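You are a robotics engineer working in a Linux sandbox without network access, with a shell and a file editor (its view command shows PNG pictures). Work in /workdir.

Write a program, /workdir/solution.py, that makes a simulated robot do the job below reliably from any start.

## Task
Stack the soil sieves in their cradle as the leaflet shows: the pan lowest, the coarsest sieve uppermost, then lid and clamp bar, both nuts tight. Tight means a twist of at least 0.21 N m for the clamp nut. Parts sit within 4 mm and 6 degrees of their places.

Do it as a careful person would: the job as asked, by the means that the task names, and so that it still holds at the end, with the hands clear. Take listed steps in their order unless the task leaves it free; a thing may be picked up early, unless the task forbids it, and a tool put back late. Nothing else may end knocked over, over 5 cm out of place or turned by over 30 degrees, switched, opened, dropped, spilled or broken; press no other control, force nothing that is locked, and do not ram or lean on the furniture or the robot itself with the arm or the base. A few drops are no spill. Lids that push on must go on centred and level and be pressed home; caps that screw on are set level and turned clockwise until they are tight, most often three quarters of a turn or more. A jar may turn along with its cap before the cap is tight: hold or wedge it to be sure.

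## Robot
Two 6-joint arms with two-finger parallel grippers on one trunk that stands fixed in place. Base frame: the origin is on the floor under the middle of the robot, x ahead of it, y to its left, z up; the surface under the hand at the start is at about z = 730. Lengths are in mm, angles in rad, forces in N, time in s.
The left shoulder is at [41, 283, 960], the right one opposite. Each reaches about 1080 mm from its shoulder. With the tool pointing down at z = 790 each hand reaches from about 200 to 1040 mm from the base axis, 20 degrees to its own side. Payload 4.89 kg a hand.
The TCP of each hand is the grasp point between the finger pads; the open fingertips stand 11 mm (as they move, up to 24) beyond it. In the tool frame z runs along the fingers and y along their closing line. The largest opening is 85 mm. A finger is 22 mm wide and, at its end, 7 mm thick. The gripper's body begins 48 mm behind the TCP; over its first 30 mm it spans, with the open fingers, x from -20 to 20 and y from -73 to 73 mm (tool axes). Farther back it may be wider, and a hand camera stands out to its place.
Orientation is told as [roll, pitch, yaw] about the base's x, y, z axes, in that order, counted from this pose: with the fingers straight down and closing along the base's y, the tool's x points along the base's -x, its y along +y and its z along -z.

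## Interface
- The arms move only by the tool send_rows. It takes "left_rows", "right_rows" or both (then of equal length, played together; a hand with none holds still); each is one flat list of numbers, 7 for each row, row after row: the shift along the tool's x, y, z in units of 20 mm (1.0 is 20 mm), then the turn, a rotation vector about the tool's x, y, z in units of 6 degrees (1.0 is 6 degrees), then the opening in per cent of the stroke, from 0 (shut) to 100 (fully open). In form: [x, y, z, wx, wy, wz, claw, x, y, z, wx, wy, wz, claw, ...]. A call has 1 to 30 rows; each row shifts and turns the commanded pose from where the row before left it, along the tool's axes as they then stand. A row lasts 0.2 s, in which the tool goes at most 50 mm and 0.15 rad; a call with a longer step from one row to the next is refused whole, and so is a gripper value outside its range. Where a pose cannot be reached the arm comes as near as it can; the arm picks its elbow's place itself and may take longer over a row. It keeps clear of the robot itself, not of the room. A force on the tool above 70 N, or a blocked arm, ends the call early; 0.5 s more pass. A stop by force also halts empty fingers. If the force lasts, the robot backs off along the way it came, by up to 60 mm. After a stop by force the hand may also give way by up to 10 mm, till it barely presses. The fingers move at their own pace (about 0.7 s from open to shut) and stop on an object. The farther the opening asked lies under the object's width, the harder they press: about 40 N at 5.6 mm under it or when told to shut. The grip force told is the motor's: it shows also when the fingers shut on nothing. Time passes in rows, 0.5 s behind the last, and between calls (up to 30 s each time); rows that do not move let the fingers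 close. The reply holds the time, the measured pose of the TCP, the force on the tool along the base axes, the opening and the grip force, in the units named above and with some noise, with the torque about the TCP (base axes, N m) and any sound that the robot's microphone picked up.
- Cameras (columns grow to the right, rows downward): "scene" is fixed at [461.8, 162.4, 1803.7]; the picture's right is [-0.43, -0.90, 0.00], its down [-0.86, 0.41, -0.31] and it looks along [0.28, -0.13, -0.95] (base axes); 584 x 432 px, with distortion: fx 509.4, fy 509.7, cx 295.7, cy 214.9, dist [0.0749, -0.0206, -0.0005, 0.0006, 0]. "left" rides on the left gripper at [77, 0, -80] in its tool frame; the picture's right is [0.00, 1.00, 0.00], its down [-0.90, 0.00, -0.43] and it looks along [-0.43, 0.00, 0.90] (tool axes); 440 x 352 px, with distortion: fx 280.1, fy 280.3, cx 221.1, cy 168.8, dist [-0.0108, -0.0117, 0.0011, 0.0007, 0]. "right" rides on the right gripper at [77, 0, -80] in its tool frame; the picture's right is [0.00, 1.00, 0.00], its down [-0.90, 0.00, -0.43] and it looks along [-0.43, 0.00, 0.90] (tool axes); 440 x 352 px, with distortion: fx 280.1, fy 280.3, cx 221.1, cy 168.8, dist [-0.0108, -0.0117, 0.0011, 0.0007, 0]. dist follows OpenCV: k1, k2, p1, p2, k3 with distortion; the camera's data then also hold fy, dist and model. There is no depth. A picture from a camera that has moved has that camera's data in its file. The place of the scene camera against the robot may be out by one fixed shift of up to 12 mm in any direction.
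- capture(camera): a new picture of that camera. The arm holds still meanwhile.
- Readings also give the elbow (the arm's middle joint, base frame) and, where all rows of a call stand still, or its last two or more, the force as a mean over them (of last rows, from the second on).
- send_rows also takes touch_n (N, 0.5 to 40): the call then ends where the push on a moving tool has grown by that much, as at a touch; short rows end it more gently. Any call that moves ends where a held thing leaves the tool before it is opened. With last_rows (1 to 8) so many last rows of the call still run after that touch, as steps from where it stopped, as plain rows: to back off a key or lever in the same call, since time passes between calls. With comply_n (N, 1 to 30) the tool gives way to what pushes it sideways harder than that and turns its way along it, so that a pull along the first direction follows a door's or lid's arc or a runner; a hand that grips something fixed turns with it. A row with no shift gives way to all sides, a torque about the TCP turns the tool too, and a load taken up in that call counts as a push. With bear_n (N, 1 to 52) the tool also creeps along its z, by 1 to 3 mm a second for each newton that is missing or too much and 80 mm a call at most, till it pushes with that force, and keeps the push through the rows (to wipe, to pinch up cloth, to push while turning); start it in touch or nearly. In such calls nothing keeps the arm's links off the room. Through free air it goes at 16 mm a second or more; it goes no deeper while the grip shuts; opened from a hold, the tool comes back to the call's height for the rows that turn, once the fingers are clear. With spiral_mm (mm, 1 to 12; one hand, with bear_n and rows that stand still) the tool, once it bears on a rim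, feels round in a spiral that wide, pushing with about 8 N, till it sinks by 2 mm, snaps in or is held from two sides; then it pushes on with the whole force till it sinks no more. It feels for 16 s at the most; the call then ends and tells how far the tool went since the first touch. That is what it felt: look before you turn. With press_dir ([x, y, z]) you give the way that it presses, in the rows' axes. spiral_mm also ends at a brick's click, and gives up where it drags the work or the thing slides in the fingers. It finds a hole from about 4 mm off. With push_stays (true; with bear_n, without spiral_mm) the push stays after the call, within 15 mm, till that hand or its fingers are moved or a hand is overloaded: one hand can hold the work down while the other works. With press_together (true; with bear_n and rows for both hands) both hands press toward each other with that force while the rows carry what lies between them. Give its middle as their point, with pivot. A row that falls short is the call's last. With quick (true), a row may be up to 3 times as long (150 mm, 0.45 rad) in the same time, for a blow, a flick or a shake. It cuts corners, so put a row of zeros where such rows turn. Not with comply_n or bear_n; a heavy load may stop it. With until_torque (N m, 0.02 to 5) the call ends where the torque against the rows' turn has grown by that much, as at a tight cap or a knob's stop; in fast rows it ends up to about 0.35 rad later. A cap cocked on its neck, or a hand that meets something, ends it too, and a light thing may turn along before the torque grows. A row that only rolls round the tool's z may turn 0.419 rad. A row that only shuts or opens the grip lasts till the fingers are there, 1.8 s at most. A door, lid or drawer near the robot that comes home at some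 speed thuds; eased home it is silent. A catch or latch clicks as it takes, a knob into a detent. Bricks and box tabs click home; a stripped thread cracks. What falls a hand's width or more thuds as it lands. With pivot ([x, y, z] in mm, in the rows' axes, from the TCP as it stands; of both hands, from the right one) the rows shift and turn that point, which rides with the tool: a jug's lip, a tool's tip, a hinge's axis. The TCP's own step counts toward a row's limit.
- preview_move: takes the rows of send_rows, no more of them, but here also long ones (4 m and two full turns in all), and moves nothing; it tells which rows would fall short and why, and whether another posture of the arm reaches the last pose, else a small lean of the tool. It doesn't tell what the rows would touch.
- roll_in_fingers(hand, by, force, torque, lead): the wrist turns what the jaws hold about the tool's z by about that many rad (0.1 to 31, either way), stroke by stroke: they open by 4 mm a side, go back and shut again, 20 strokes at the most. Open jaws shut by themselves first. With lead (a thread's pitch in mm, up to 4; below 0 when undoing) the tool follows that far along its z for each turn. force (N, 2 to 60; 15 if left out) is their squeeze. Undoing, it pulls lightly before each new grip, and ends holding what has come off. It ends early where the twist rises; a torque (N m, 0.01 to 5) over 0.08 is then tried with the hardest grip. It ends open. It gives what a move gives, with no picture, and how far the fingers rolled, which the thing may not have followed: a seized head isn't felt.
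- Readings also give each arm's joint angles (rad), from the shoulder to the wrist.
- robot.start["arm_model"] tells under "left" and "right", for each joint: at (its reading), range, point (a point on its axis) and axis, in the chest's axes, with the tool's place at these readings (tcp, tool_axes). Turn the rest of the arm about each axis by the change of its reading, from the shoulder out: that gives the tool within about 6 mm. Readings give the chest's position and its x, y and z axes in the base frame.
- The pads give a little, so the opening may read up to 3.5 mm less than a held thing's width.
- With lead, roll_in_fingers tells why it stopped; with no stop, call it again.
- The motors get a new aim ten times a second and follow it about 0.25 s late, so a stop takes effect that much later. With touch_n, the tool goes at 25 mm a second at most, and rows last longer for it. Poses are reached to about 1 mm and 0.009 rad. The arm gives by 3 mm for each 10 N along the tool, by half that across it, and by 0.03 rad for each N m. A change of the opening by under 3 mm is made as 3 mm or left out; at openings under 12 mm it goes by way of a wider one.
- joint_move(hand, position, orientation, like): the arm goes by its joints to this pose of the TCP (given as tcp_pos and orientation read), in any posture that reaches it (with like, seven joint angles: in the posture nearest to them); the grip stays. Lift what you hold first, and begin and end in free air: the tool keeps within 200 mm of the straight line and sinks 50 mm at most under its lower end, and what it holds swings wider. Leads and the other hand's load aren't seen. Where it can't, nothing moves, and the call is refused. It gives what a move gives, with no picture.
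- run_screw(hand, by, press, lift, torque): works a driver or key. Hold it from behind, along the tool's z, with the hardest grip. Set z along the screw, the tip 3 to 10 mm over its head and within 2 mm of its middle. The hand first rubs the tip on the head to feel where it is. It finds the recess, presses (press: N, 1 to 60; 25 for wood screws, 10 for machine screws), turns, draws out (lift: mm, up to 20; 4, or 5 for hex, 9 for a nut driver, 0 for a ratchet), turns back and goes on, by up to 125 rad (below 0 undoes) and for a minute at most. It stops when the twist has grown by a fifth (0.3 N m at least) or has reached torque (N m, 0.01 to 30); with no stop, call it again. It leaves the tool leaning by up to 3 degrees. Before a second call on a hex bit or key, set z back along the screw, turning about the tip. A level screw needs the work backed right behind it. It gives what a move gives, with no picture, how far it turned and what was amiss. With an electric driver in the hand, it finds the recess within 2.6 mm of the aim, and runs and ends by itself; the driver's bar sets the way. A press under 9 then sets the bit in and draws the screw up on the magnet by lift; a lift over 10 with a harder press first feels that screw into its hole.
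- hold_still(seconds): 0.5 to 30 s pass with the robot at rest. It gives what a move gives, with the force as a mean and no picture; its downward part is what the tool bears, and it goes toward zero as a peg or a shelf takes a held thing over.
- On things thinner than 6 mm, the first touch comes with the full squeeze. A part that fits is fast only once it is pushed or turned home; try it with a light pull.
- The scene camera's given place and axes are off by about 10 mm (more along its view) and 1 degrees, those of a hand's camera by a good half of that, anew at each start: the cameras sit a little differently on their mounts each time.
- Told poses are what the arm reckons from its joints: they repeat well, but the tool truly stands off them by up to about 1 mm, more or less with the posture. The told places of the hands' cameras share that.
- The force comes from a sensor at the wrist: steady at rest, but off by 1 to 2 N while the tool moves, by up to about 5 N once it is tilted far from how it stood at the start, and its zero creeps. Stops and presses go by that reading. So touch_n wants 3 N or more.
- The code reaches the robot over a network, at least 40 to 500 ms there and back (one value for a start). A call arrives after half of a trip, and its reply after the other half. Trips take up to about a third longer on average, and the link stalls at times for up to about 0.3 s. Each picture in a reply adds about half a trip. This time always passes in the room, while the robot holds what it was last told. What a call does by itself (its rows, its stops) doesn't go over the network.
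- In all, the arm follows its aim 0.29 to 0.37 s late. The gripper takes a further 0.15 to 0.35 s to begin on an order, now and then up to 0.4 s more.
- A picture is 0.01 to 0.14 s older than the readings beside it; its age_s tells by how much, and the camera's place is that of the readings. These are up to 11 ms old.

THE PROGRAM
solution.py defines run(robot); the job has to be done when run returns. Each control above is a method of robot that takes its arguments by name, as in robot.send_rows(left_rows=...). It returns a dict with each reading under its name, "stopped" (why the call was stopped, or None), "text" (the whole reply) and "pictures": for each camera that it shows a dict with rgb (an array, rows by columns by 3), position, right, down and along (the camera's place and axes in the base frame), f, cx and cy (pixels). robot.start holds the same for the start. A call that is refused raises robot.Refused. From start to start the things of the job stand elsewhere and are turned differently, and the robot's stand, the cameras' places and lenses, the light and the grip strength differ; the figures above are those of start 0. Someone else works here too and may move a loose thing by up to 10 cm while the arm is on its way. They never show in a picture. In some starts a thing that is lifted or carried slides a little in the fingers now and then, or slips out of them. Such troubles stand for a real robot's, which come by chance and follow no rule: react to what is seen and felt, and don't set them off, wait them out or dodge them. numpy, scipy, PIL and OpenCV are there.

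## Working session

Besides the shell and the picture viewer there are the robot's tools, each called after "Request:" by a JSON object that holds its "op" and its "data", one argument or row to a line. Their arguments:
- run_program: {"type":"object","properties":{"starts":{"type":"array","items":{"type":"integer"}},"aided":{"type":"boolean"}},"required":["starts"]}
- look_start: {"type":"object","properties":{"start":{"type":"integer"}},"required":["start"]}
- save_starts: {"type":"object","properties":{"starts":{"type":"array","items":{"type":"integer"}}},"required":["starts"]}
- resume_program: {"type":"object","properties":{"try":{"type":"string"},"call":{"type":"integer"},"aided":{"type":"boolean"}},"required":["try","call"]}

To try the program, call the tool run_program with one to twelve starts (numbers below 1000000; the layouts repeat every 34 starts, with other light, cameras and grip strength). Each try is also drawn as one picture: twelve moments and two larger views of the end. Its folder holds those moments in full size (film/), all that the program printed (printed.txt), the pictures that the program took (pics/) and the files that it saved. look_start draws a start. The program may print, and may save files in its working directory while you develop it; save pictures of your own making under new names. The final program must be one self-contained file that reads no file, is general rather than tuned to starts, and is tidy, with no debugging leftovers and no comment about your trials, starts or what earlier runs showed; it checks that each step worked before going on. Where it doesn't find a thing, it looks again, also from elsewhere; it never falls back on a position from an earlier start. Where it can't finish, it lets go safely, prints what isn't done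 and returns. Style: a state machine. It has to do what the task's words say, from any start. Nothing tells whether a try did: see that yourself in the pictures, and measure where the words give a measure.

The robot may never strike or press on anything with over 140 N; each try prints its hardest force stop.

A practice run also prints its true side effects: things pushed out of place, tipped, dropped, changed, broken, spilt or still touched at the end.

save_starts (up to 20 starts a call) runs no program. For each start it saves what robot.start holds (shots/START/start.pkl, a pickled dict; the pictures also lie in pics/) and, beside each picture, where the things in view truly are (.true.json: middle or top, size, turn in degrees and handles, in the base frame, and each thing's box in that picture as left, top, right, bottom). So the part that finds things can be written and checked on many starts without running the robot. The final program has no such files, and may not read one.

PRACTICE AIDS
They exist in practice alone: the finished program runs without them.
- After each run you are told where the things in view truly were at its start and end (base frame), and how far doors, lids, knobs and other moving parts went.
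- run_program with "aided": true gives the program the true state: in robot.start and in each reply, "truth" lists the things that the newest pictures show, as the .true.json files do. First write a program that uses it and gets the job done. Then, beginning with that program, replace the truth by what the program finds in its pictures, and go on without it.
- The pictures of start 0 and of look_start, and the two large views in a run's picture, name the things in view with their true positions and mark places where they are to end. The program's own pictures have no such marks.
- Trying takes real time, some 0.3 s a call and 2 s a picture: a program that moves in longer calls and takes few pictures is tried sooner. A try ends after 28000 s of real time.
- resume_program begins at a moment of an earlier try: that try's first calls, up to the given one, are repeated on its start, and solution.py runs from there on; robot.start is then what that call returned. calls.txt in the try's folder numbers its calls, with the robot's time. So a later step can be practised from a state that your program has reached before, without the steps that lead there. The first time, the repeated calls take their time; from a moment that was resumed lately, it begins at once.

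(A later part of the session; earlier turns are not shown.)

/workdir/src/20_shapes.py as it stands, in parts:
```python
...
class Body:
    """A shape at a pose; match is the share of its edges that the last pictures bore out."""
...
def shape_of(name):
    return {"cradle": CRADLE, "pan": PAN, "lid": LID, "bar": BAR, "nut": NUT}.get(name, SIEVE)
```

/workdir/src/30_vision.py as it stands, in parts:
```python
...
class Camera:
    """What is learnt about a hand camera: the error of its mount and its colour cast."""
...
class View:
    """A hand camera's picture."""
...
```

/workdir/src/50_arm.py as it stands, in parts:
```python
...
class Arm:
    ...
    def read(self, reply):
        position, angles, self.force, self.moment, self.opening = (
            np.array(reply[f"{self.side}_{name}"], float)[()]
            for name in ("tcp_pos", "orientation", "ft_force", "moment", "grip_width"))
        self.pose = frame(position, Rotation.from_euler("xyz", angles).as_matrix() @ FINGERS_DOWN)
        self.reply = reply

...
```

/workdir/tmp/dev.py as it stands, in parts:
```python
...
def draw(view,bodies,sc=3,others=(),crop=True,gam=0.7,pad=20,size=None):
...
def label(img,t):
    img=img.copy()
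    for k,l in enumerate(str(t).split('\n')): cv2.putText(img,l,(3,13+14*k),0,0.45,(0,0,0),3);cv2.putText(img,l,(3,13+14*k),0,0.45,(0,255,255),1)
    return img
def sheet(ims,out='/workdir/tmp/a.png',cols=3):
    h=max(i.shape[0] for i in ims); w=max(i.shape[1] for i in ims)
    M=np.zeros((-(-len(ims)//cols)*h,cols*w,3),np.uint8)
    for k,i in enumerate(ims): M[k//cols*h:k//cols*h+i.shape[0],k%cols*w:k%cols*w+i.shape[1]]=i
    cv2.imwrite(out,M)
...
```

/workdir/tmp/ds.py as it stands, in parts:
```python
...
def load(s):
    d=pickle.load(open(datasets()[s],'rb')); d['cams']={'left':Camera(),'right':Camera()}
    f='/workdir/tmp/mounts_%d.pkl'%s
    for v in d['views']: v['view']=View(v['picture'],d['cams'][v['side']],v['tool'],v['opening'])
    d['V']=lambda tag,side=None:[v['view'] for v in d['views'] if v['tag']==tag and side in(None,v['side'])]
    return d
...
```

Request:
{"op": "run_program", "data": {
  "starts": [0,1]
}}

```text
start 0: the program ran to its end; ended at 1552 s after 867 calls; force stops 0; side effects: sieves nut1 is still touched; picture: runs/013_start0/film.png
truly, at the start (base frame, mm): sieve cradle middle [777.0, -43.0, 827.0], turned -81.0 degrees; sieve pan middle [847.0, 352.0, 749.0], turned -67.0 degrees; yellow soil sieve middle [706.0, -238.0, 752.0], turned -76.0 degrees; blue soil sieve middle [814.0, 190.0, 752.0], turned 5.0 degrees; red soil sieve middle [951.0, -406.0, 750.0], turned 134.0 degrees; green soil sieve middle [641.0, 376.0, 750.0], turned -49.0 degrees; orange soil sieve middle [820.0, -228.0, 752.0], turned -93.0 degrees; purple soil sieve middle [684.0, 250.0, 752.0], turned -91.0 degrees; sieve lid middle [725.0, -384.0, 752.0], turned 106.0 degrees; clamp bar middle [931.0, 270.0, 751.0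], turned -94.0 degrees; clamp nut middle [945.0, -238.0, 746.0], turned 154.0 degrees; clamp nut middle [969.0, -324.0, 742.0], turned -122.0 degrees; clamp board middle [805.0, -288.0, 734.0], turned -85.0 degrees; sieve board middle [795.0, 282.0, 737.0], turned -94.0 degrees
truly, at the end (base frame, mm): sieve cradle middle [777.0, -43.0, 827.0], turned -81.0 degrees; sieve pan middle [777.0, -44.0, 753.0], turned -176.0 degrees; yellow soil sieve middle [777.0, -44.0, 772.0], turned -28.0 degrees; blue soil sieve middle [777.0, -44.0, 794.0], turned -27.0 degrees; red soil sieve middle [776.0, -45.0, 816.0], turned -165.0 degrees; green soil sieve middle [776.0, -45.0, 838.0], turned -99.0 degrees; orange soil sieve middle [776.0, -45.0, 860.0], turned -45.0 degrees; purple soil sieve middle [777.0, -44.0, 882.0], turned -132.0 degrees; sieve lid middle [777.0, -44.0, 904.0], turned 175.0 degrees; clamp bar middle [777.0, -43.0, 911.0], turned -81.0 degrees; clamp nut middle [787.0, -109.0, 919.0], turned -16.0 degrees; clamp nut middle [537.0, -468.0, 1009.0], turned -105.0 degrees; sieve board middle [795.0, 282.0, 737.0], turned -94.0 degrees; clamp board middle [805.0, -288.0, 734.0], turned -85.0 degrees
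9.0: stopped in row 6 (right hand): touch
      ! #831 [757.9  18.6 951.6] F[-0.1  0.1  0.4] w29.0: stopped in row 4 (right hand): touch
      height 4.4 off [ 0.1 -0.5] F[-0.1  0.1  0.4]
#826 t1496 c0 r set_down -> SET_ASIDE 
#832 t1496 c2 r set_aside -> CARRY 
#832 t1500 c0 r carry -> LINE_UP goal [756.8  18.2 947.2] t34.6 y21 twist -1 slack 211
      base cradle shift [0.1 0.1 0. ] m0.85
#834 t1500 c0 r line_up -> SET_DOWN held [ -6.3  -0.  -28. ] t34.5 y23 m0.82 w29.0
      ! #839 [755.7  19.1 951.7] F[0.  0.  0.5] w29.0: stopped in row 6 (right hand): touch
      ! #840 [755.6  19.1 951.6] F[0.1 0.2 0.2] w29.0: stopped in row 4 (right hand): touch
      height 4.4 off [0.2 1. ] F[0.1 0.2 0.2]
#835 t1508 c0 r set_down -> SET_ASIDE 
#841 t1508 c2 r set_aside -> CARRY 
#841 t1512 c0 r carry -> LINE_UP goal [756.8  18.  947.2] t34.5 y21 twist -1 slack 211
      base cradle shift [0.1 0.2 0. ] m0.83
#842 t1512 c0 r line_up -> SET_DOWN held [ -6.3   0.  -27.9] t34.6 y23 m0.83 w29.0
      ! #846 [757.5  16.5 951.7] F[ 0.2  0.3 -0.1] w29.0: stopped in row 5 (right hand): touch
      ! #847 [757.3  16.5 951.6] F[ 0.2  0.2 -0.1] w29.0: stopped in row 4 (right hand): touch
      height 4.5 off [-0.5 -0.5] F[ 0.2  0.2 -0.1]
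#843 t1518 c0 r set_down -> SET_ASIDE 
#848 t1518 c2 r set_aside -> CARRY 
#848 t1522 c0 r carry -> LINE_UP goal [756.8  18.  947.1] t34.6 y21 twist -1 slack 211
      base cradle shift [0.  0.2 0. ] m0.85
#850 t1522 c0 r line_up -> SET_DOWN held [ -6.3  -0.1 -27.8] t34.6 y23 m0.83 w29.0
      ! #855 [756.6  19.8 951.7] F[-0.3  0.1  0.3] w29.0: stopped in row 6 (right hand): touch
      ! #856 [756.4  19.7 951.6] F[-0.1  0.2  0.5] w29.0: stopped in row 4 (right hand): touch
      height 4.6 off [-0.3  0.2] F[-0.1  0.2  0.5]
#851 t1530 c0 r set_down -> SET_ASIDE 
#857 t1530 c2 r set_aside -> CARRY 
#857 t1534 c0 r carry -> LINE_UP goal [756.8  18.1 947. ] t34.6 y21 twist -1 slack 211
      base cradle shift [-0.1  0.2  0. ] m0.85
#858 t1534 c0 r line_up -> SET_DOWN held [ -6.3  -0.2 -27.8] t34.6 y23 m0.81 w29.0
      ! #863 [755.6  17.  951.6] F[-0.4 -0.1 -0.2] w29.0: stopped in row 6 (right hand): touch
      ! #864 [755.4  17.  951.5] F[-0.2  0.1 -0.2] w29.0: stopped in row 4 (right hand): touch
      height 4.5 off [-0.5 -0.1] F[-0.2  0.1 -0.2]
#859 t1541 c0 r set_down -> SET_ASIDE 
#865 t1541 c2 r set_aside -> CARRY 
giving up: no progress in CARRY
#865 t1541 c2 r set_aside -> CARRY 
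#865 t1552 c2 r finish -> END 
not done: nut, tightening

start 1: the program ran to its end; ended at 1817 s after 1060 calls; force stops 0; side effects: none; picture: runs/013_start1/film.png
truly, at the start (base frame, mm): sieve cradle middle [860.0, -37.0, 827.0], turned 51.0 degrees; sieve pan middle [838.0, 368.0, 748.0], turned -110.0 degrees; yellow soil sieve middle [678.0, -309.0, 752.0], turned -163.0 degrees; blue soil sieve middle [810.0, 132.0, 752.0], turned -95.0 degrees; red soil sieve middle [850.0, -426.0, 752.0], turned 137.0 degrees; green soil sieve middle [679.0, 278.0, 752.0], turned -147.0 degrees; orange soil sieve middle [829.0, -274.0, 752.0], turned -103.0 degrees; purple soil sieve middle [698.0, 137.0, 752.0], turned 68.0 degrees; sieve lid middle [665.0, -431.0, 752.0], turned -45.0 degrees; clamp bar middle [911.0, 179.0, 750.0], turned -79.0 degrees; clamp nut middle [967.0, -316.0, 741.0], turned 13.0 degrees; clamp nut middle [951.0, -232.0, 746.0], turned -73.0 degrees; clamp board middle [804.0, -330.0, 734.0], turned -95.0 degrees; sieve board middle [807.0, 244.0, 737.0], turned -94.0 degrees
truly, at the end (base frame, mm): sieve cradle middle [782.0, -57.0, 827.0], turned 31.0 degrees; sieve pan middle [782.0, -58.0, 753.0], turned -143.0 degrees; yellow soil sieve middle [782.0, -58.0, 772.0], turned -177.0 degrees; blue soil sieve middle [781.0, -59.0, 794.0], turned -99.0 degrees; red soil sieve middle [781.0, -59.0, 816.0], turned 143.0 degrees; green soil sieve middle [782.0, -60.0, 838.0], turned -165.0 degrees; orange soil sieve middle [782.0, -59.0, 860.0], turned -111.0 degrees; purple soil sieve middle [782.0, -59.0, 882.0], turned 75.0 degrees; sieve lid middle [783.0, -58.0, 904.0], turned -14.0 degrees;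 clamp bar middle [782.0, -57.0, 911.0], turned 31.0 degrees; clamp nut middle [885.0, -140.0, 738.0], turned 76.0 degrees; clamp nut middle [726.0, -92.0, 919.0], turned 99.0 degrees; clamp board middle [804.0, -330.0, 734.0], turned -95.0 degrees
0.4 1. ] w30.0: stopped in row 4 (right hand): touch
      height 3.6 off [-0.1  0.6] F[0.2 0.4 1. ]
#994 t1729 c2 r set_aside -> CHECK 
      seen nut: [726.4 -91.9 911. ] t1.3 y16 m0.74 (3 views)
#1002 t1744 c1 r check -> CHOOSE cradle [782.8 -57.3 730. ] t0.0 y31 m0.78
#1013 t1744 c0 r choose -> INSPECT ======== nut
      seen nut: [ 886.4 -139.8  730.6] t1.3 y55 m0.80 (2 views)
#1013 t1754 c1 r inspect -> GRASP 
      grip [ 886.7 -139.2  759.8] t1.3 y10 rel tilt 0 twist -0 slack 49 gap 28
      seen nut: [ 886.2 -139.5  730.4] t1.6 y55 m0.80 (3 views)
      feel_in True off [0.3 0.1 0.6] w29.7
#1020 t1769 c1 r grasp -> CARRY held [ -1.   -0.3 -29.8] t0.3 y45 m0.78 w29.7
#1030 t1775 c0 r carry -> LINE_UP goal [839.8 -22.3 950.3] t0.3 y17 twist -1 slack 19
      base cradle shift [-0.8  0.1 -0. ] m0.67
#1033 t1775 c0 r line_up -> SET_DOWN held [ -1.   -0.1 -29.8] t0.8 y45 m0.80 w29.7
      ! #1036 [840.  -22.  955.4] F[-0.2 -0.5  1.3] w29.7: stopped in row 5 (right hand): touch
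      ! #1037 [839.9 -22.  955.4] F[-0.5 -0.4  1.3] w29.7: stopped in row 4 (right hand): touch
      height 5.1 off [0.1 0.1] F[-0.5 -0.4  1.3]
#1034 t1781 c0 r set_down -> LINE_UP 
      base cradle shift [-0.8  0.1 -0. ] m0.72
#1038 t1781 c0 r line_up -> SET_DOWN held [ -0.9  -0.2 -29.8] t1.0 y45 m0.81 w29.7
      ! #1041 [839.8 -22.  955.1] F[ 0.1 -0.3  1. ] w29.7: stopped in row 6 (right hand): touch
      ! #1042 [839.6 -22.  955.1] F[ 0.  -0.2  1.2] w29.7: stopped in row 4 (right hand): touch
      height 4.8 off [-0.  0.] F[ 0.  -0.2  1.2]
#1039 t1787 c0 r set_down -> LINE_UP 
      base cradle shift [-0.9  0.3 -0. ] m0.78
#1043 t1787 c0 r line_up -> SET_DOWN held [ -1.6  -0.  -27.8] t1.5 y45 m0.83 w29.7
      ! #1046 [841.6 -23.4 955.5] F[0.3 0.1 1. ] w29.7: stopped in row 5 (right hand): touch
      ! #1047 [841.4 -23.4 955.4] F[ 0.1 -0.1  1.4] w29.7: stopped in row 3 (right hand): touch
      height 7.1 off [ 0.3 -0.3] F[ 0.1 -0.1  1.4]
#1044 t1793 c0 r set_down -> LINE_UP 
      base cradle shift [-0.1  0.4  0. ] m0.53
#1048 t1793 c0 r line_up -> SET_DOWN held [ -1.5   0.1 -27.3] t1.9 y45 m0.79 w29.7
giving up: no progress in SET_DOWN
      ! #1054 [ 886.5 -139.3  760.2] F[ 0.8 -0.1  1. ] w29.7: stopped in row 21 (right hand): touch
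      ! #1055 [ 886.6 -139.2  760.2] F[0.7 0.  0.8] w29.7: stopped in row 3 (right hand): touch
      height 3.0 off [-0.4 -0.2] F[0.7 0.  0.8]
#1049 t1812 c2 r set_aside -> CHECK 
#1049 t1817 c2 r finish -> END 
not done: nut, tightening
```

```bash
cd /workdir && cat > tmp/lg.sh <<'E'
#!/bin/bash
# lg.sh run  from-call to-call
awk -v a=${2:-0} -v b=${3:-99999} '/^#[0-9]+ /{n=substr($1,2)+0; buf=buf $0 "\n"; if(n>=a&&n<=b) printf "%s",buf; buf=""; next}{buf=buf $0 "\n"}END{if(n<=b)printf "%s",buf}' /workdir/runs/$1/printed.txt | sed 's/stopped in row [0-9]* ([a-z]* hand)//; s/  */ /g' | cut -c1-${W:-200}
E
chmod +x tmp/lg.sh; tmp/lg.sh 013_start0 0 150; echo ...; grep -n "choose" runs/013_start0/printed.txt | cut -c1-80
```

```text
#0 t28 c3 l survey -> CALIBRATE 
#27 t81 c4 r calibrate -> TAKE_STOCK cradle [776.4 -42.5 730. ] t0.0 y99 m0.89 mounts [ 2.6 -0.4 -10. ] [-3.6 -3.4 -2.9]
#64 t81 c32 r take_stock -> CHOOSE yel(705,-237)0.88 ora(820,-227)0.84 red(951,-408)0.82 blu(813,188)0.77 gre(638,376)0.76 pur(683,249)0.71 bar(929,269)0.80 lid(724,-383)0.71 pan(846,350)0.67 nut(944,
#64 t60 c0 l choose -> INSPECT ======== pan
 seen pan: [846.2 351.3 738.1] t0.2 y0 m0.76 (2 views)
#66 t125 c1 l inspect -> GRASP 
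 grip [846.1 351.3 760.1] t0.2 y0 rel tilt 0 twist -5 slack 139 gap 47
 seen pan: [846.2 351.4 738.1] t0.2 y0 m0.73 (3 views)
 feel_in True off [ 0.3 -0.3 0.6] w80.1
#73 t139 c2 l grasp -> CARRY held [ -0.4 0.3 -22.4] t0.2 y-0 m0.52 w80.1
#82 t148 c0 l carry -> LINE_UP goal [776.4 -42.9 764.4] t0.2 y-31 twist -7 slack 74
#85 t148 c0 l line_up -> SET_ASIDE held [ -0.4 0.3 -22.4] t0.2 y-0 m0.52 w79.4
 ! #91 [690.6 114.7 752.1] F[-0.3 -0.1 1.6] w79.4: : touch
 height -0.3 off [0.6 0.2] F[-0.3 -0.1 1.6]
#86 t165 c2 l set_aside -> CHECK 
#93 t179 c0 l check -> CHOOSE cradle [776.3 -43.1 730. ] t0.0 y98 m0.82
#105 t179 c0 l choose -> INSPECT ======== pan
 seen pan: [690.2 114.6 729.8] t0.3 y-35 m0.69 (2 views)
#105 t190 c1 l inspect -> GRASP 
 grip [690.1 114.6 751.8] t0.3 y-20 rel tilt 0 twist -5 slack 230 gap 18
 seen pan: [690.3 114.7 729.9] t0.4 y-35 m0.66 (3 views)
 feel_in True off [-0.1 0.1 0.2] w78.4
#113 t204 c1 l grasp -> CARRY held [ -0.3 0.1 -21.5] t0.5 y-15 m0.61 w78.4
#122 t212 c0 l carry -> LINE_UP goal [776.3 -43.5 763.5] t0.5 y-31 twist -7 slack 74
#125 t212 c0 l line_up -> SET_ASIDE held [ -0.3 0.1 -21.5] t0.5 y-15 m0.61 w78.4
 ! #131 [689.9 114.6 756.5] F[-0.1 0. 1.4] w78.4: : touch
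 ! #132 [689.9 114.6 756.5] F[-0.5 0.2 1.4] w78.4: : touch
 height 5.0 off [-0.1 -0. ] F[-0.5 0.2 1.4]
#126 t230 c2 l set_aside -> CHECK 
#134 t243 c0 l check -> CHOOSE cradle [776.3 -43.2 730. ] t0.0 y98 m0.81
#146 t243 c0 l choose -> INSPECT ======== pan
 seen pan: [689.8 114.1 729.8] t0.4 y-50 m0.72 (2 views)
#146 t254 c1 l inspect -> GRASP 
...
4:#64 t60 c0 l choose -> INSPECT ======== pan
17:#105 t179 c0 l choose -> INSPECT ======== pan
31:#146 t243 c0 l choose -> INSPECT ======== pan
44:#186 t308 c0 l choose -> INSPECT ======== pan
57:#225 t371 c0 l choose -> INSPECT ======== pan
71:#266 t436 c0 l choose -> INSPECT ======== pan
84:#307 t500 c0 l choose -> INSPECT ======== pan
96:#342 t557 c0 r choose -> INSPECT ======== yellow sieve
111:#380 t620 c0 l choose -> INSPECT ======== blue sieve
126:#418 t679 c0 r choose -> INSPECT ======== red sieve
141:#457 t742 c0 l choose -> INSPECT ======== green sieve
156:#494 t802 c0 r choose -> INSPECT ======== orange sieve
171:#532 t861 c0 l choose -> INSPECT ======== purple sieve
186:#569 t918 c0 r choose -> INSPECT ======== lid
201:#607 t978 c0 l choose -> INSPECT ======== bar
217:#646 t1045 c0 r choose -> INSPECT ======== nut
238:#692 t1307 c0 r choose -> INSPECT ======== nut
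```

```bash
cd /workdir && cat > tmp/lv.py <<'E'
exec(open('/workdir/tmp/dev.py').read())
import time
_C={}
def runlog(r):
    if r not in _C: _C[r]=pickle.load(open('/workdir/runs/%s/log.pkl'%r,'rb'))
    return _C[r]['log']
def mkview(e):
    p=dict(e['picture']); p['rgb']=cv2.imdecode(p['rgb'],1)
    v=View(p,Camera(e['mount'],e['cast']),e['tool'],e['opening']); v.n=e['n']; v.e=e
    v.bodies=[Body(shape_of(n),q,n) for n,q in e['bodies']]
    v.held=e['held'] and Body(shape_of(e['held'][0]),e['tool']@e['held'][1],e['held'][0])
    return v
def getview(r,n): return mkview(min(runlog(r),key=lambda e:abs(e['n']-n)))
if __name__=='__main__' and sys.argv[0].endswith('lv.py'):
    ims=[]; raw='raw' in sys.argv; a=[x for x in sys.argv[1:] if x!='raw']
    for x in a:
        if '_' in x: r=x; continue
        v=getview(r,int(x)); B=[] if raw else [v.held] if v.held else []
        ims.append(label(draw(v,B,2,v.bodies,crop=False,size=600),'%s #%d %s'%(r,v.n,v.e['state'])))
    sheet(ims,cols=min(3,len(ims)))
E
tmp/lg.sh 013_start0 600 730; python3 tmp/lv.py 013_start0 82 86 123 126 342 331
```

```text
#607 t978 c0 l choose -> INSPECT ======== bar
 seen bar: [931.5 269.8 744.4] t6.2 y86 m0.86 (2 views)
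#607 t990 c1 l inspect -> GRASP 
 grip [928.8 270.1 769.6] t6.2 y86 rel tilt 0 twist 87 slack 71 gap 207
 seen bar: [931.4 269.9 744.8] t6.0 y86 m0.81 (3 views)
 feel_in True off [-0.1 0.5 -0.2] w34.6
#614 t1008 c2 l grasp -> CARRY held [ -1.3 1.2 -23.9] t8.6 y-0 m0.64 w34.6
#624 t1015 c0 l carry -> LINE_UP goal [773.6 -41.9 924.8] t8.6 y99 twist 124 slack 80
 base cradle shift [ 0.4 -0.3 -0. ] m0.90
#627 t1015 c0 l line_up -> SET_DOWN held [ -1.4 1.5 -24.3] t8.6 y-0 m0.67 w34.6
 ! #631 [774. -42.2 926.3] F[-1.2 -0.7 0.1] w34.6: : touch
 ! #632 [773.9 -42.2 926.3] F[-0.7 -0.7 0.1] w34.6: : touch
 height 1.0 off [ 0.1 -0.4] F[-0.7 -0.7 0.1]
#628 t1026 c0 l set_down -> CHECK 
 seen bar: [775.8 -42.1 900.4] t0.2 y99 m0.81 (3 views)
#634 t1045 c2 r check -> CHOOSE cradle [776.6 -42.5 730. ] t0.0 y99 m0.86
#646 t1045 c0 r choose -> INSPECT ======== nut
 seen nut: [ 944. -237.6 738.6] t1.5 y0 m0.83 (2 views)
#646 t1056 c1 r inspect -> GRASP 
 grip [ 944.6 -237.3 767.7] t1.5 y0 rel tilt 0 twist -3 slack 16 gap 28
 seen nut: [ 943.9 -237.6 738.6] t1.4 y0 m0.84 (3 views)
 feel_in True off [ 0.6 -0. 0.2] w30.1
#652 t1071 c1 r grasp -> CARRY held [ -0.9 -0. -28.9] t0.3 y0 m0.84 w30.1
#662 t1077 c0 r carry -> LINE_UP goal [ 787.6 -107.4 949.4] t0.3 y14 twist -0 slack 97
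 base cradle shift [-0.1 0.2 0. ] m0.91
#665 t1077 c0 r line_up -> SET_DOWN held [ -1.2 0.2 -28.8] t0.6 y0 m0.84 w30.1
 ! #668 [ 786.9 -107.7 949.9] F[0.1 0.9 0.6] w30.1: : touch
 height 0.6 off [-0.8 -0.4] F[0.1 0.9 0.6]
#666 t1083 c0 r set_down -> SCREW 
 base nut shift [ 0. -0. 0.1] m0.88
 feel_in True off [ 0.3 -0. 0.3] w30.1
 roll 18.326 7 [786.3, -107.9, 947.7] [0.04, 0.01, -0.01]
 roll 15.708 6 [786.6, -108.0, 945.6] [0.01, 0.05, 0.01]
 roll 12.566 6 [786.7, -107.8, 944.5] [0.0, -0.04, -0.01]
#670 t1294 c1 r screw -> CHECK 
 seen nut: [ 786.5 -108. 911.2] t0.4 y14 m0.79 (3 views)
#682 t1307 c1 r check -> CHOOSE cradle [776.8 -42.9 730. ] t0.0 y99 m0.87
#692 t1307 c0 r choose -> INSPECT ======== nut
 seen nut: [ 964.3 -321.7 735.5] t36.7 y9 m0.81 (2 views)
#692 t1318 c1 r inspect -> GRASP 
 grip [ 971. -324.9 763.9] t4.8 y-8 rel tilt 35 twist -4 slack 8 gap 190
 seen nut: [ 964.3 -321.8 735.5] t36.8 y16 m0.82 (3 views)
 feel_in True off [-0.5 -0.4 0.1] w30.1
#699 t1332 c1 r grasp -> CARRY held [ -5.8 0. -28.6] t35.0 y22 m0.81 w30.1
#709 t1340 c0 r carry -> LINE_UP goal [755.6 18.1 947.3] t35.0 y22 twist -1 slack 212
 base cradle shift [0.1 0.2 0. ] m0.84
#712 t1340 c0 r line_up -> SET_DOWN held [ -6.1 0. -28.7] t35.2 y22 m0.82 w30.1
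 ! #717 [756.4 17.6 951.8] F[ 0. -0.1 0.3] w30.1: : touch
 ! #718 [756.3 17.5 951.7] F[0.3 0.1 0.5] w30.1: : touch
 height 4.3 off [ 0.4 -0.3] F[0.3 0.1 0.5]
#713 t1348 c0 r set_down -> LINE_UP 
 base cradle shift [-0.1 -0.2 0. ] m0.87
#719 t1348 c0 r line_up -> SET_DOWN held [ -6. -0.2 -28.5] t35.2 y22 m0.83 w30.1
 ! #723 [755.2 17.9 951.7] F[-0.2 0. 0.5] w30.1: : touch
 ! #724 [755.1 17.8 951.7] F[-0.1 -0.2 0.2] w30.1: : touch
 height 4.4 off [-0.8 -0.2] F[-0.1 -0.2 0.2]
#720 t1355 c0 r set_down -> LINE_UP 
 base cradle shift [0. 0. 0.] m0.85
#725 t1355 c0 r line_up -> SET_DOWN held [ -5.8 -0.2 -28.5] t35.2 y23 m0.82 w30.1
 ! #729 [755.1 15.9 951.5] F[-0.3 0.1 -0.1] w30.1: : touch
 ! #730 [754.9 15.8 951.4] F[-0.1 0.3 0.2] w30.1: : touch
 height 4.3 off [-1. -0.6] F[-0.1 0.3 0.2]
#726 t1362 c0 r set_down -> LINE_UP 
```

View /workdir/tmp/a.png

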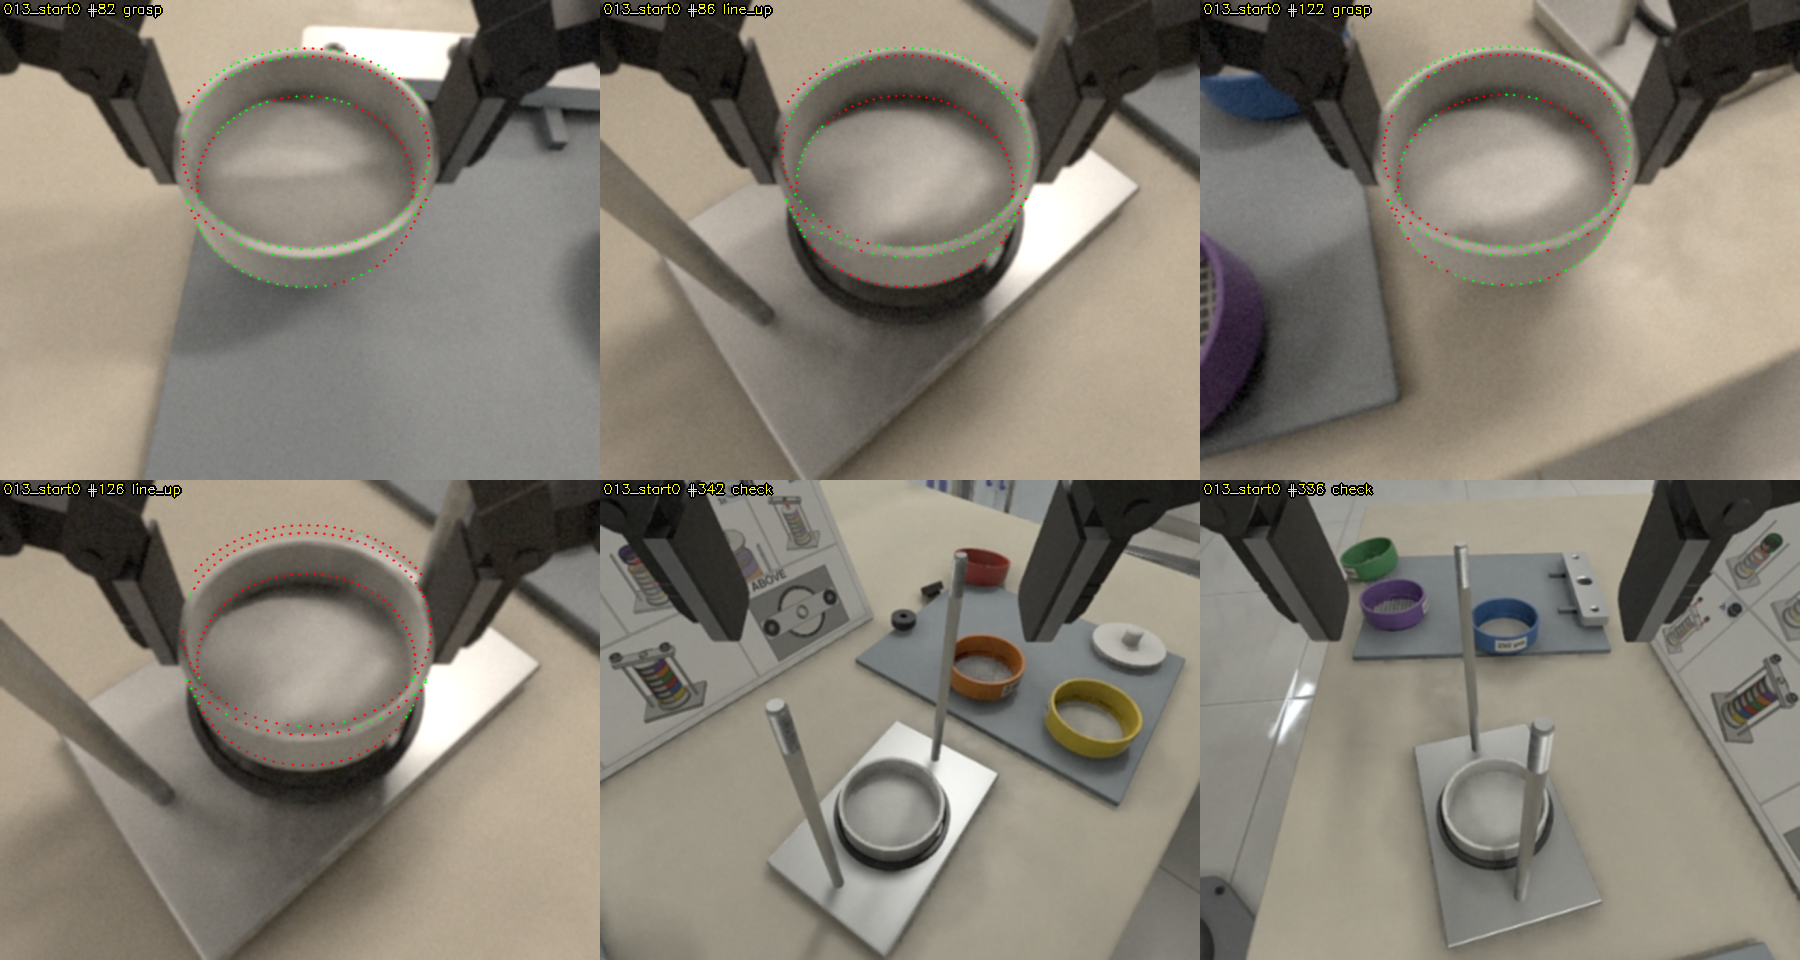

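```bash
cd /workdir; python3 tmp/lv.py 013_start0 624 628 713; tmp/lg.sh 013_start1 0 900 | grep -E "held|height|roll|tow|calibrate|draw|NO" | cut -c1-150 | head -60
```

```text
#27 t89 c5 r calibrate -> TAKE_STOCK cradle [860.7 -36.8 730. ] t0.0 y51 m0.87 mounts [ 7.8 2.5 -3.4] [1.3 0. 1.2]
 tow ('right', -1, 0, array([-100., 0., 0.]))
#67 t142 c1 r draw_cradle -> CALIBRATE cradle [778.2 -55.2 730. ] t0.0 y30 m0.87
#77 t197 c5 l calibrate -> CHOOSE cradle [787.6 -54. 730. ] t0.0 y31 m0.88 mounts [ 8.2 2.4 -3.3] [ 0.2 -0.1 1.4]
#124 t226 c1 l grasp -> CARRY held [ 0.4 -0.5 -22.2] t1.3 y-14 m0.70 w78.4
#138 t236 c0 l line_up -> SET_DOWN held [ -0.2 0.4 -23.4] t0.9 y-14 m0.60 w78.4
 height -0.7 off [ 0. -0.3] F[-0.2 0.3 0.7]
 tow ('right', -1, 0, array([-8.7, -5. , 0. ]))
#159 t289 c1 r draw_cradle -> CHECK cradle [782.3 -57.1 730. ] t0.0 y31 m0.82
#187 t329 c1 r grasp -> CARRY held [ 0.4 -0.2 -23.5] t0.3 y-0 m0.94 w79.5
#199 t337 c0 r line_up -> SET_DOWN held [ 0.3 -0.3 -23.3] t0.4 y-0 m0.93 w79.5
 height 0.2 off [-0. 0.1] F[0.8 0.4 0.7]
#224 t390 c1 l grasp -> CARRY held [ 0.3 -0.2 -23.9] t0.6 y15 m0.89 w78.7
#237 t397 c0 l line_up -> SET_DOWN held [ 0.3 -0.7 -24. ] t0.7 y15 m0.86 w78.7
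 height -0.2 off [-0.3 -0.2] F[ 0.3 -0.4 1. ]
#262 t453 c1 r grasp -> CARRY held [ 0.3 -0.5 -23.1] t0.6 y15 m0.84 w79.5
#274 t460 c0 r line_up -> SET_DOWN held [ 0.4 0.2 -22.9] t0.6 y15 m0.89 w79.5
 height 0.3 off [-0. -0.8] F[0.5 0.1 1.4]
#300 t516 c1 l grasp -> CARRY held [ 1.4 -0.6 -23.8] t0.8 y-0 m0.76 w78.7
#314 t524 c0 l line_up -> SET_DOWN held [ 1.7 -0.4 -24.3] t0.9 y-0 m0.74 w78.7
 height -0.7 off [0.3 0.1] F[-0.4 1.2 1.6]
#340 t579 c1 r grasp -> CARRY held [ -0.3 -0.1 -23.9] t0.1 y-0 m0.79 w78.7
#354 t586 c0 r line_up -> SET_DOWN held [ 0. 0.1 -23.6] t0.1 y-0 m0.80 w78.7
 height 0.7 off [0.1 0.3] F[0.8 0.3 1.3]
#379 t638 c1 l grasp -> CARRY held [ 0.4 -0.1 -23.1] t0.7 y15 m0.64 w79.2
#391 t645 c0 l line_up -> SET_DOWN held [ 0.6 -0.4 -23.2] t0.8 y15 m0.60 w79.2
 height -0.1 off [-0.3 0.3] F[0.2 0.9 1. ]
#414 t698 c1 r grasp -> CARRY held [ -0.1 0. -38.9] t0.1 y15 m0.73 w17.9
#428 t708 c0 r line_up -> SET_DOWN held [ -0.3 -0.3 -38.4] t0.6 y15 m0.79 w17.9
 height 0.1 off [0.5 0.5] F[0.2 0.3 0.4]
#453 t761 c2 l grasp -> CARRY held [ 0.7 -1.9 -26.2] t8.9 y180 m0.66 w33.9
#465 t768 c0 l line_up -> SET_DOWN held [ -0.1 -2. -26.1] t9.1 y180 m0.64 w33.9
 height 20.6 off [-0.4 1.1] F[-0.8 3.8 -1.4]
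#471 t776 c0 l line_up -> SET_DOWN held [ 0.2 -2. -25.7] t9.4 y179 m0.65 w33.9
 height 24.1 off [-0.4 -0.1] F[0.8 1.8 0.7]
#478 t784 c0 l line_up -> SET_DOWN held [ 0.4 -2.2 -25.9] t9.5 y179 m0.64 w33.9
 height 24.4 off [-0.1 0. ] F[0. 1.1 1.4]
#483 t790 c0 l line_up -> SET_DOWN held [ 0.1 -1.9 -25.9] t9.5 y179 m0.66 w33.9
 height 21.4 off [-0.2 0.6] F[-1.4 3.2 -0.4]
#489 t797 c0 l line_up -> SET_DOWN held [ 0.1 -2. -25.5] t9.8 y179 m0.66 w33.9
 height 23.5 off [-0.1 1. ] F[0.5 1.9 0.5]
#496 t805 c0 l line_up -> SET_DOWN held [ -0.2 -2.3 -25.5] t9.9 y179 m0.63 w33.9
 height 25.1 off [-0.1 -0. ] F[-0.1 1.2 1.2]
#501 t811 c0 l line_up -> SET_DOWN held [ 0.2 -2.4 -25.5] t10.1 y179 m0.64 w33.9
 height 12.6 off [-0.3 -0.1] F[0.6 1.4 0.5]
#507 t820 c0 l line_up -> SET_DOWN held [ 0.4 -2.2 -25.3] t10.6 y179 m0.64 w33.9
 height 25.2 off [-0.3 -0.6] F[0.9 0.9 0.7]
 height 2.8 off [ 0.6 -2.3] F[-0.3 1.4 0.5]
#538 t885 c2 l grasp -> CARRY held [ -0.3 -2.5 -24.7] t10.5 y180 m0.73 w33.9
#550 t894 c0 l line_up -> SET_DOWN held [ -0.5 -2.6 -24.3] t10.4 y179 m0.63 w33.9
 height 24.4 off [0.2 0.9] F[0.5 0.7 1.3]
#555 t900 c0 l line_up -> SET_DOWN held [ -0.7 -2.5 -24.7] t10.5 y180 m0.63 w33.9
 height 23.7 off [-0. 1.] F[0. 1.3 0.7]
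#560 t906 c0 l line_up -> SET_DOWN held [ -0.8 -2.2 -24.3] t10.3 y180 m0.65 w33.9
 height 25.3 off [-0.1 0.3] F[-0.5 0.9 1.4]
#565 t912 c0 l line_up -> SET_DOWN held [ -0.8 -2.2 -24.6] t10.0 y180 m0.65 w33.9
 height 23.8 off [0.1 0.2] F[-1.2 2.3 0.3]
#570 t918 c0 l line_up -> SET_DOWN held [ -0.8 -2.2 -24.8] t10.0 y180 m0.64 w33.9
 height 24.2 off [-0. 0.1] F[-0.3 0.8 1.4]
#575 t924 c0 l line_up -> SET_DOWN held [ -1.2 -2.1 -24.3] t10.0 y180 m0.63 w33.9
```

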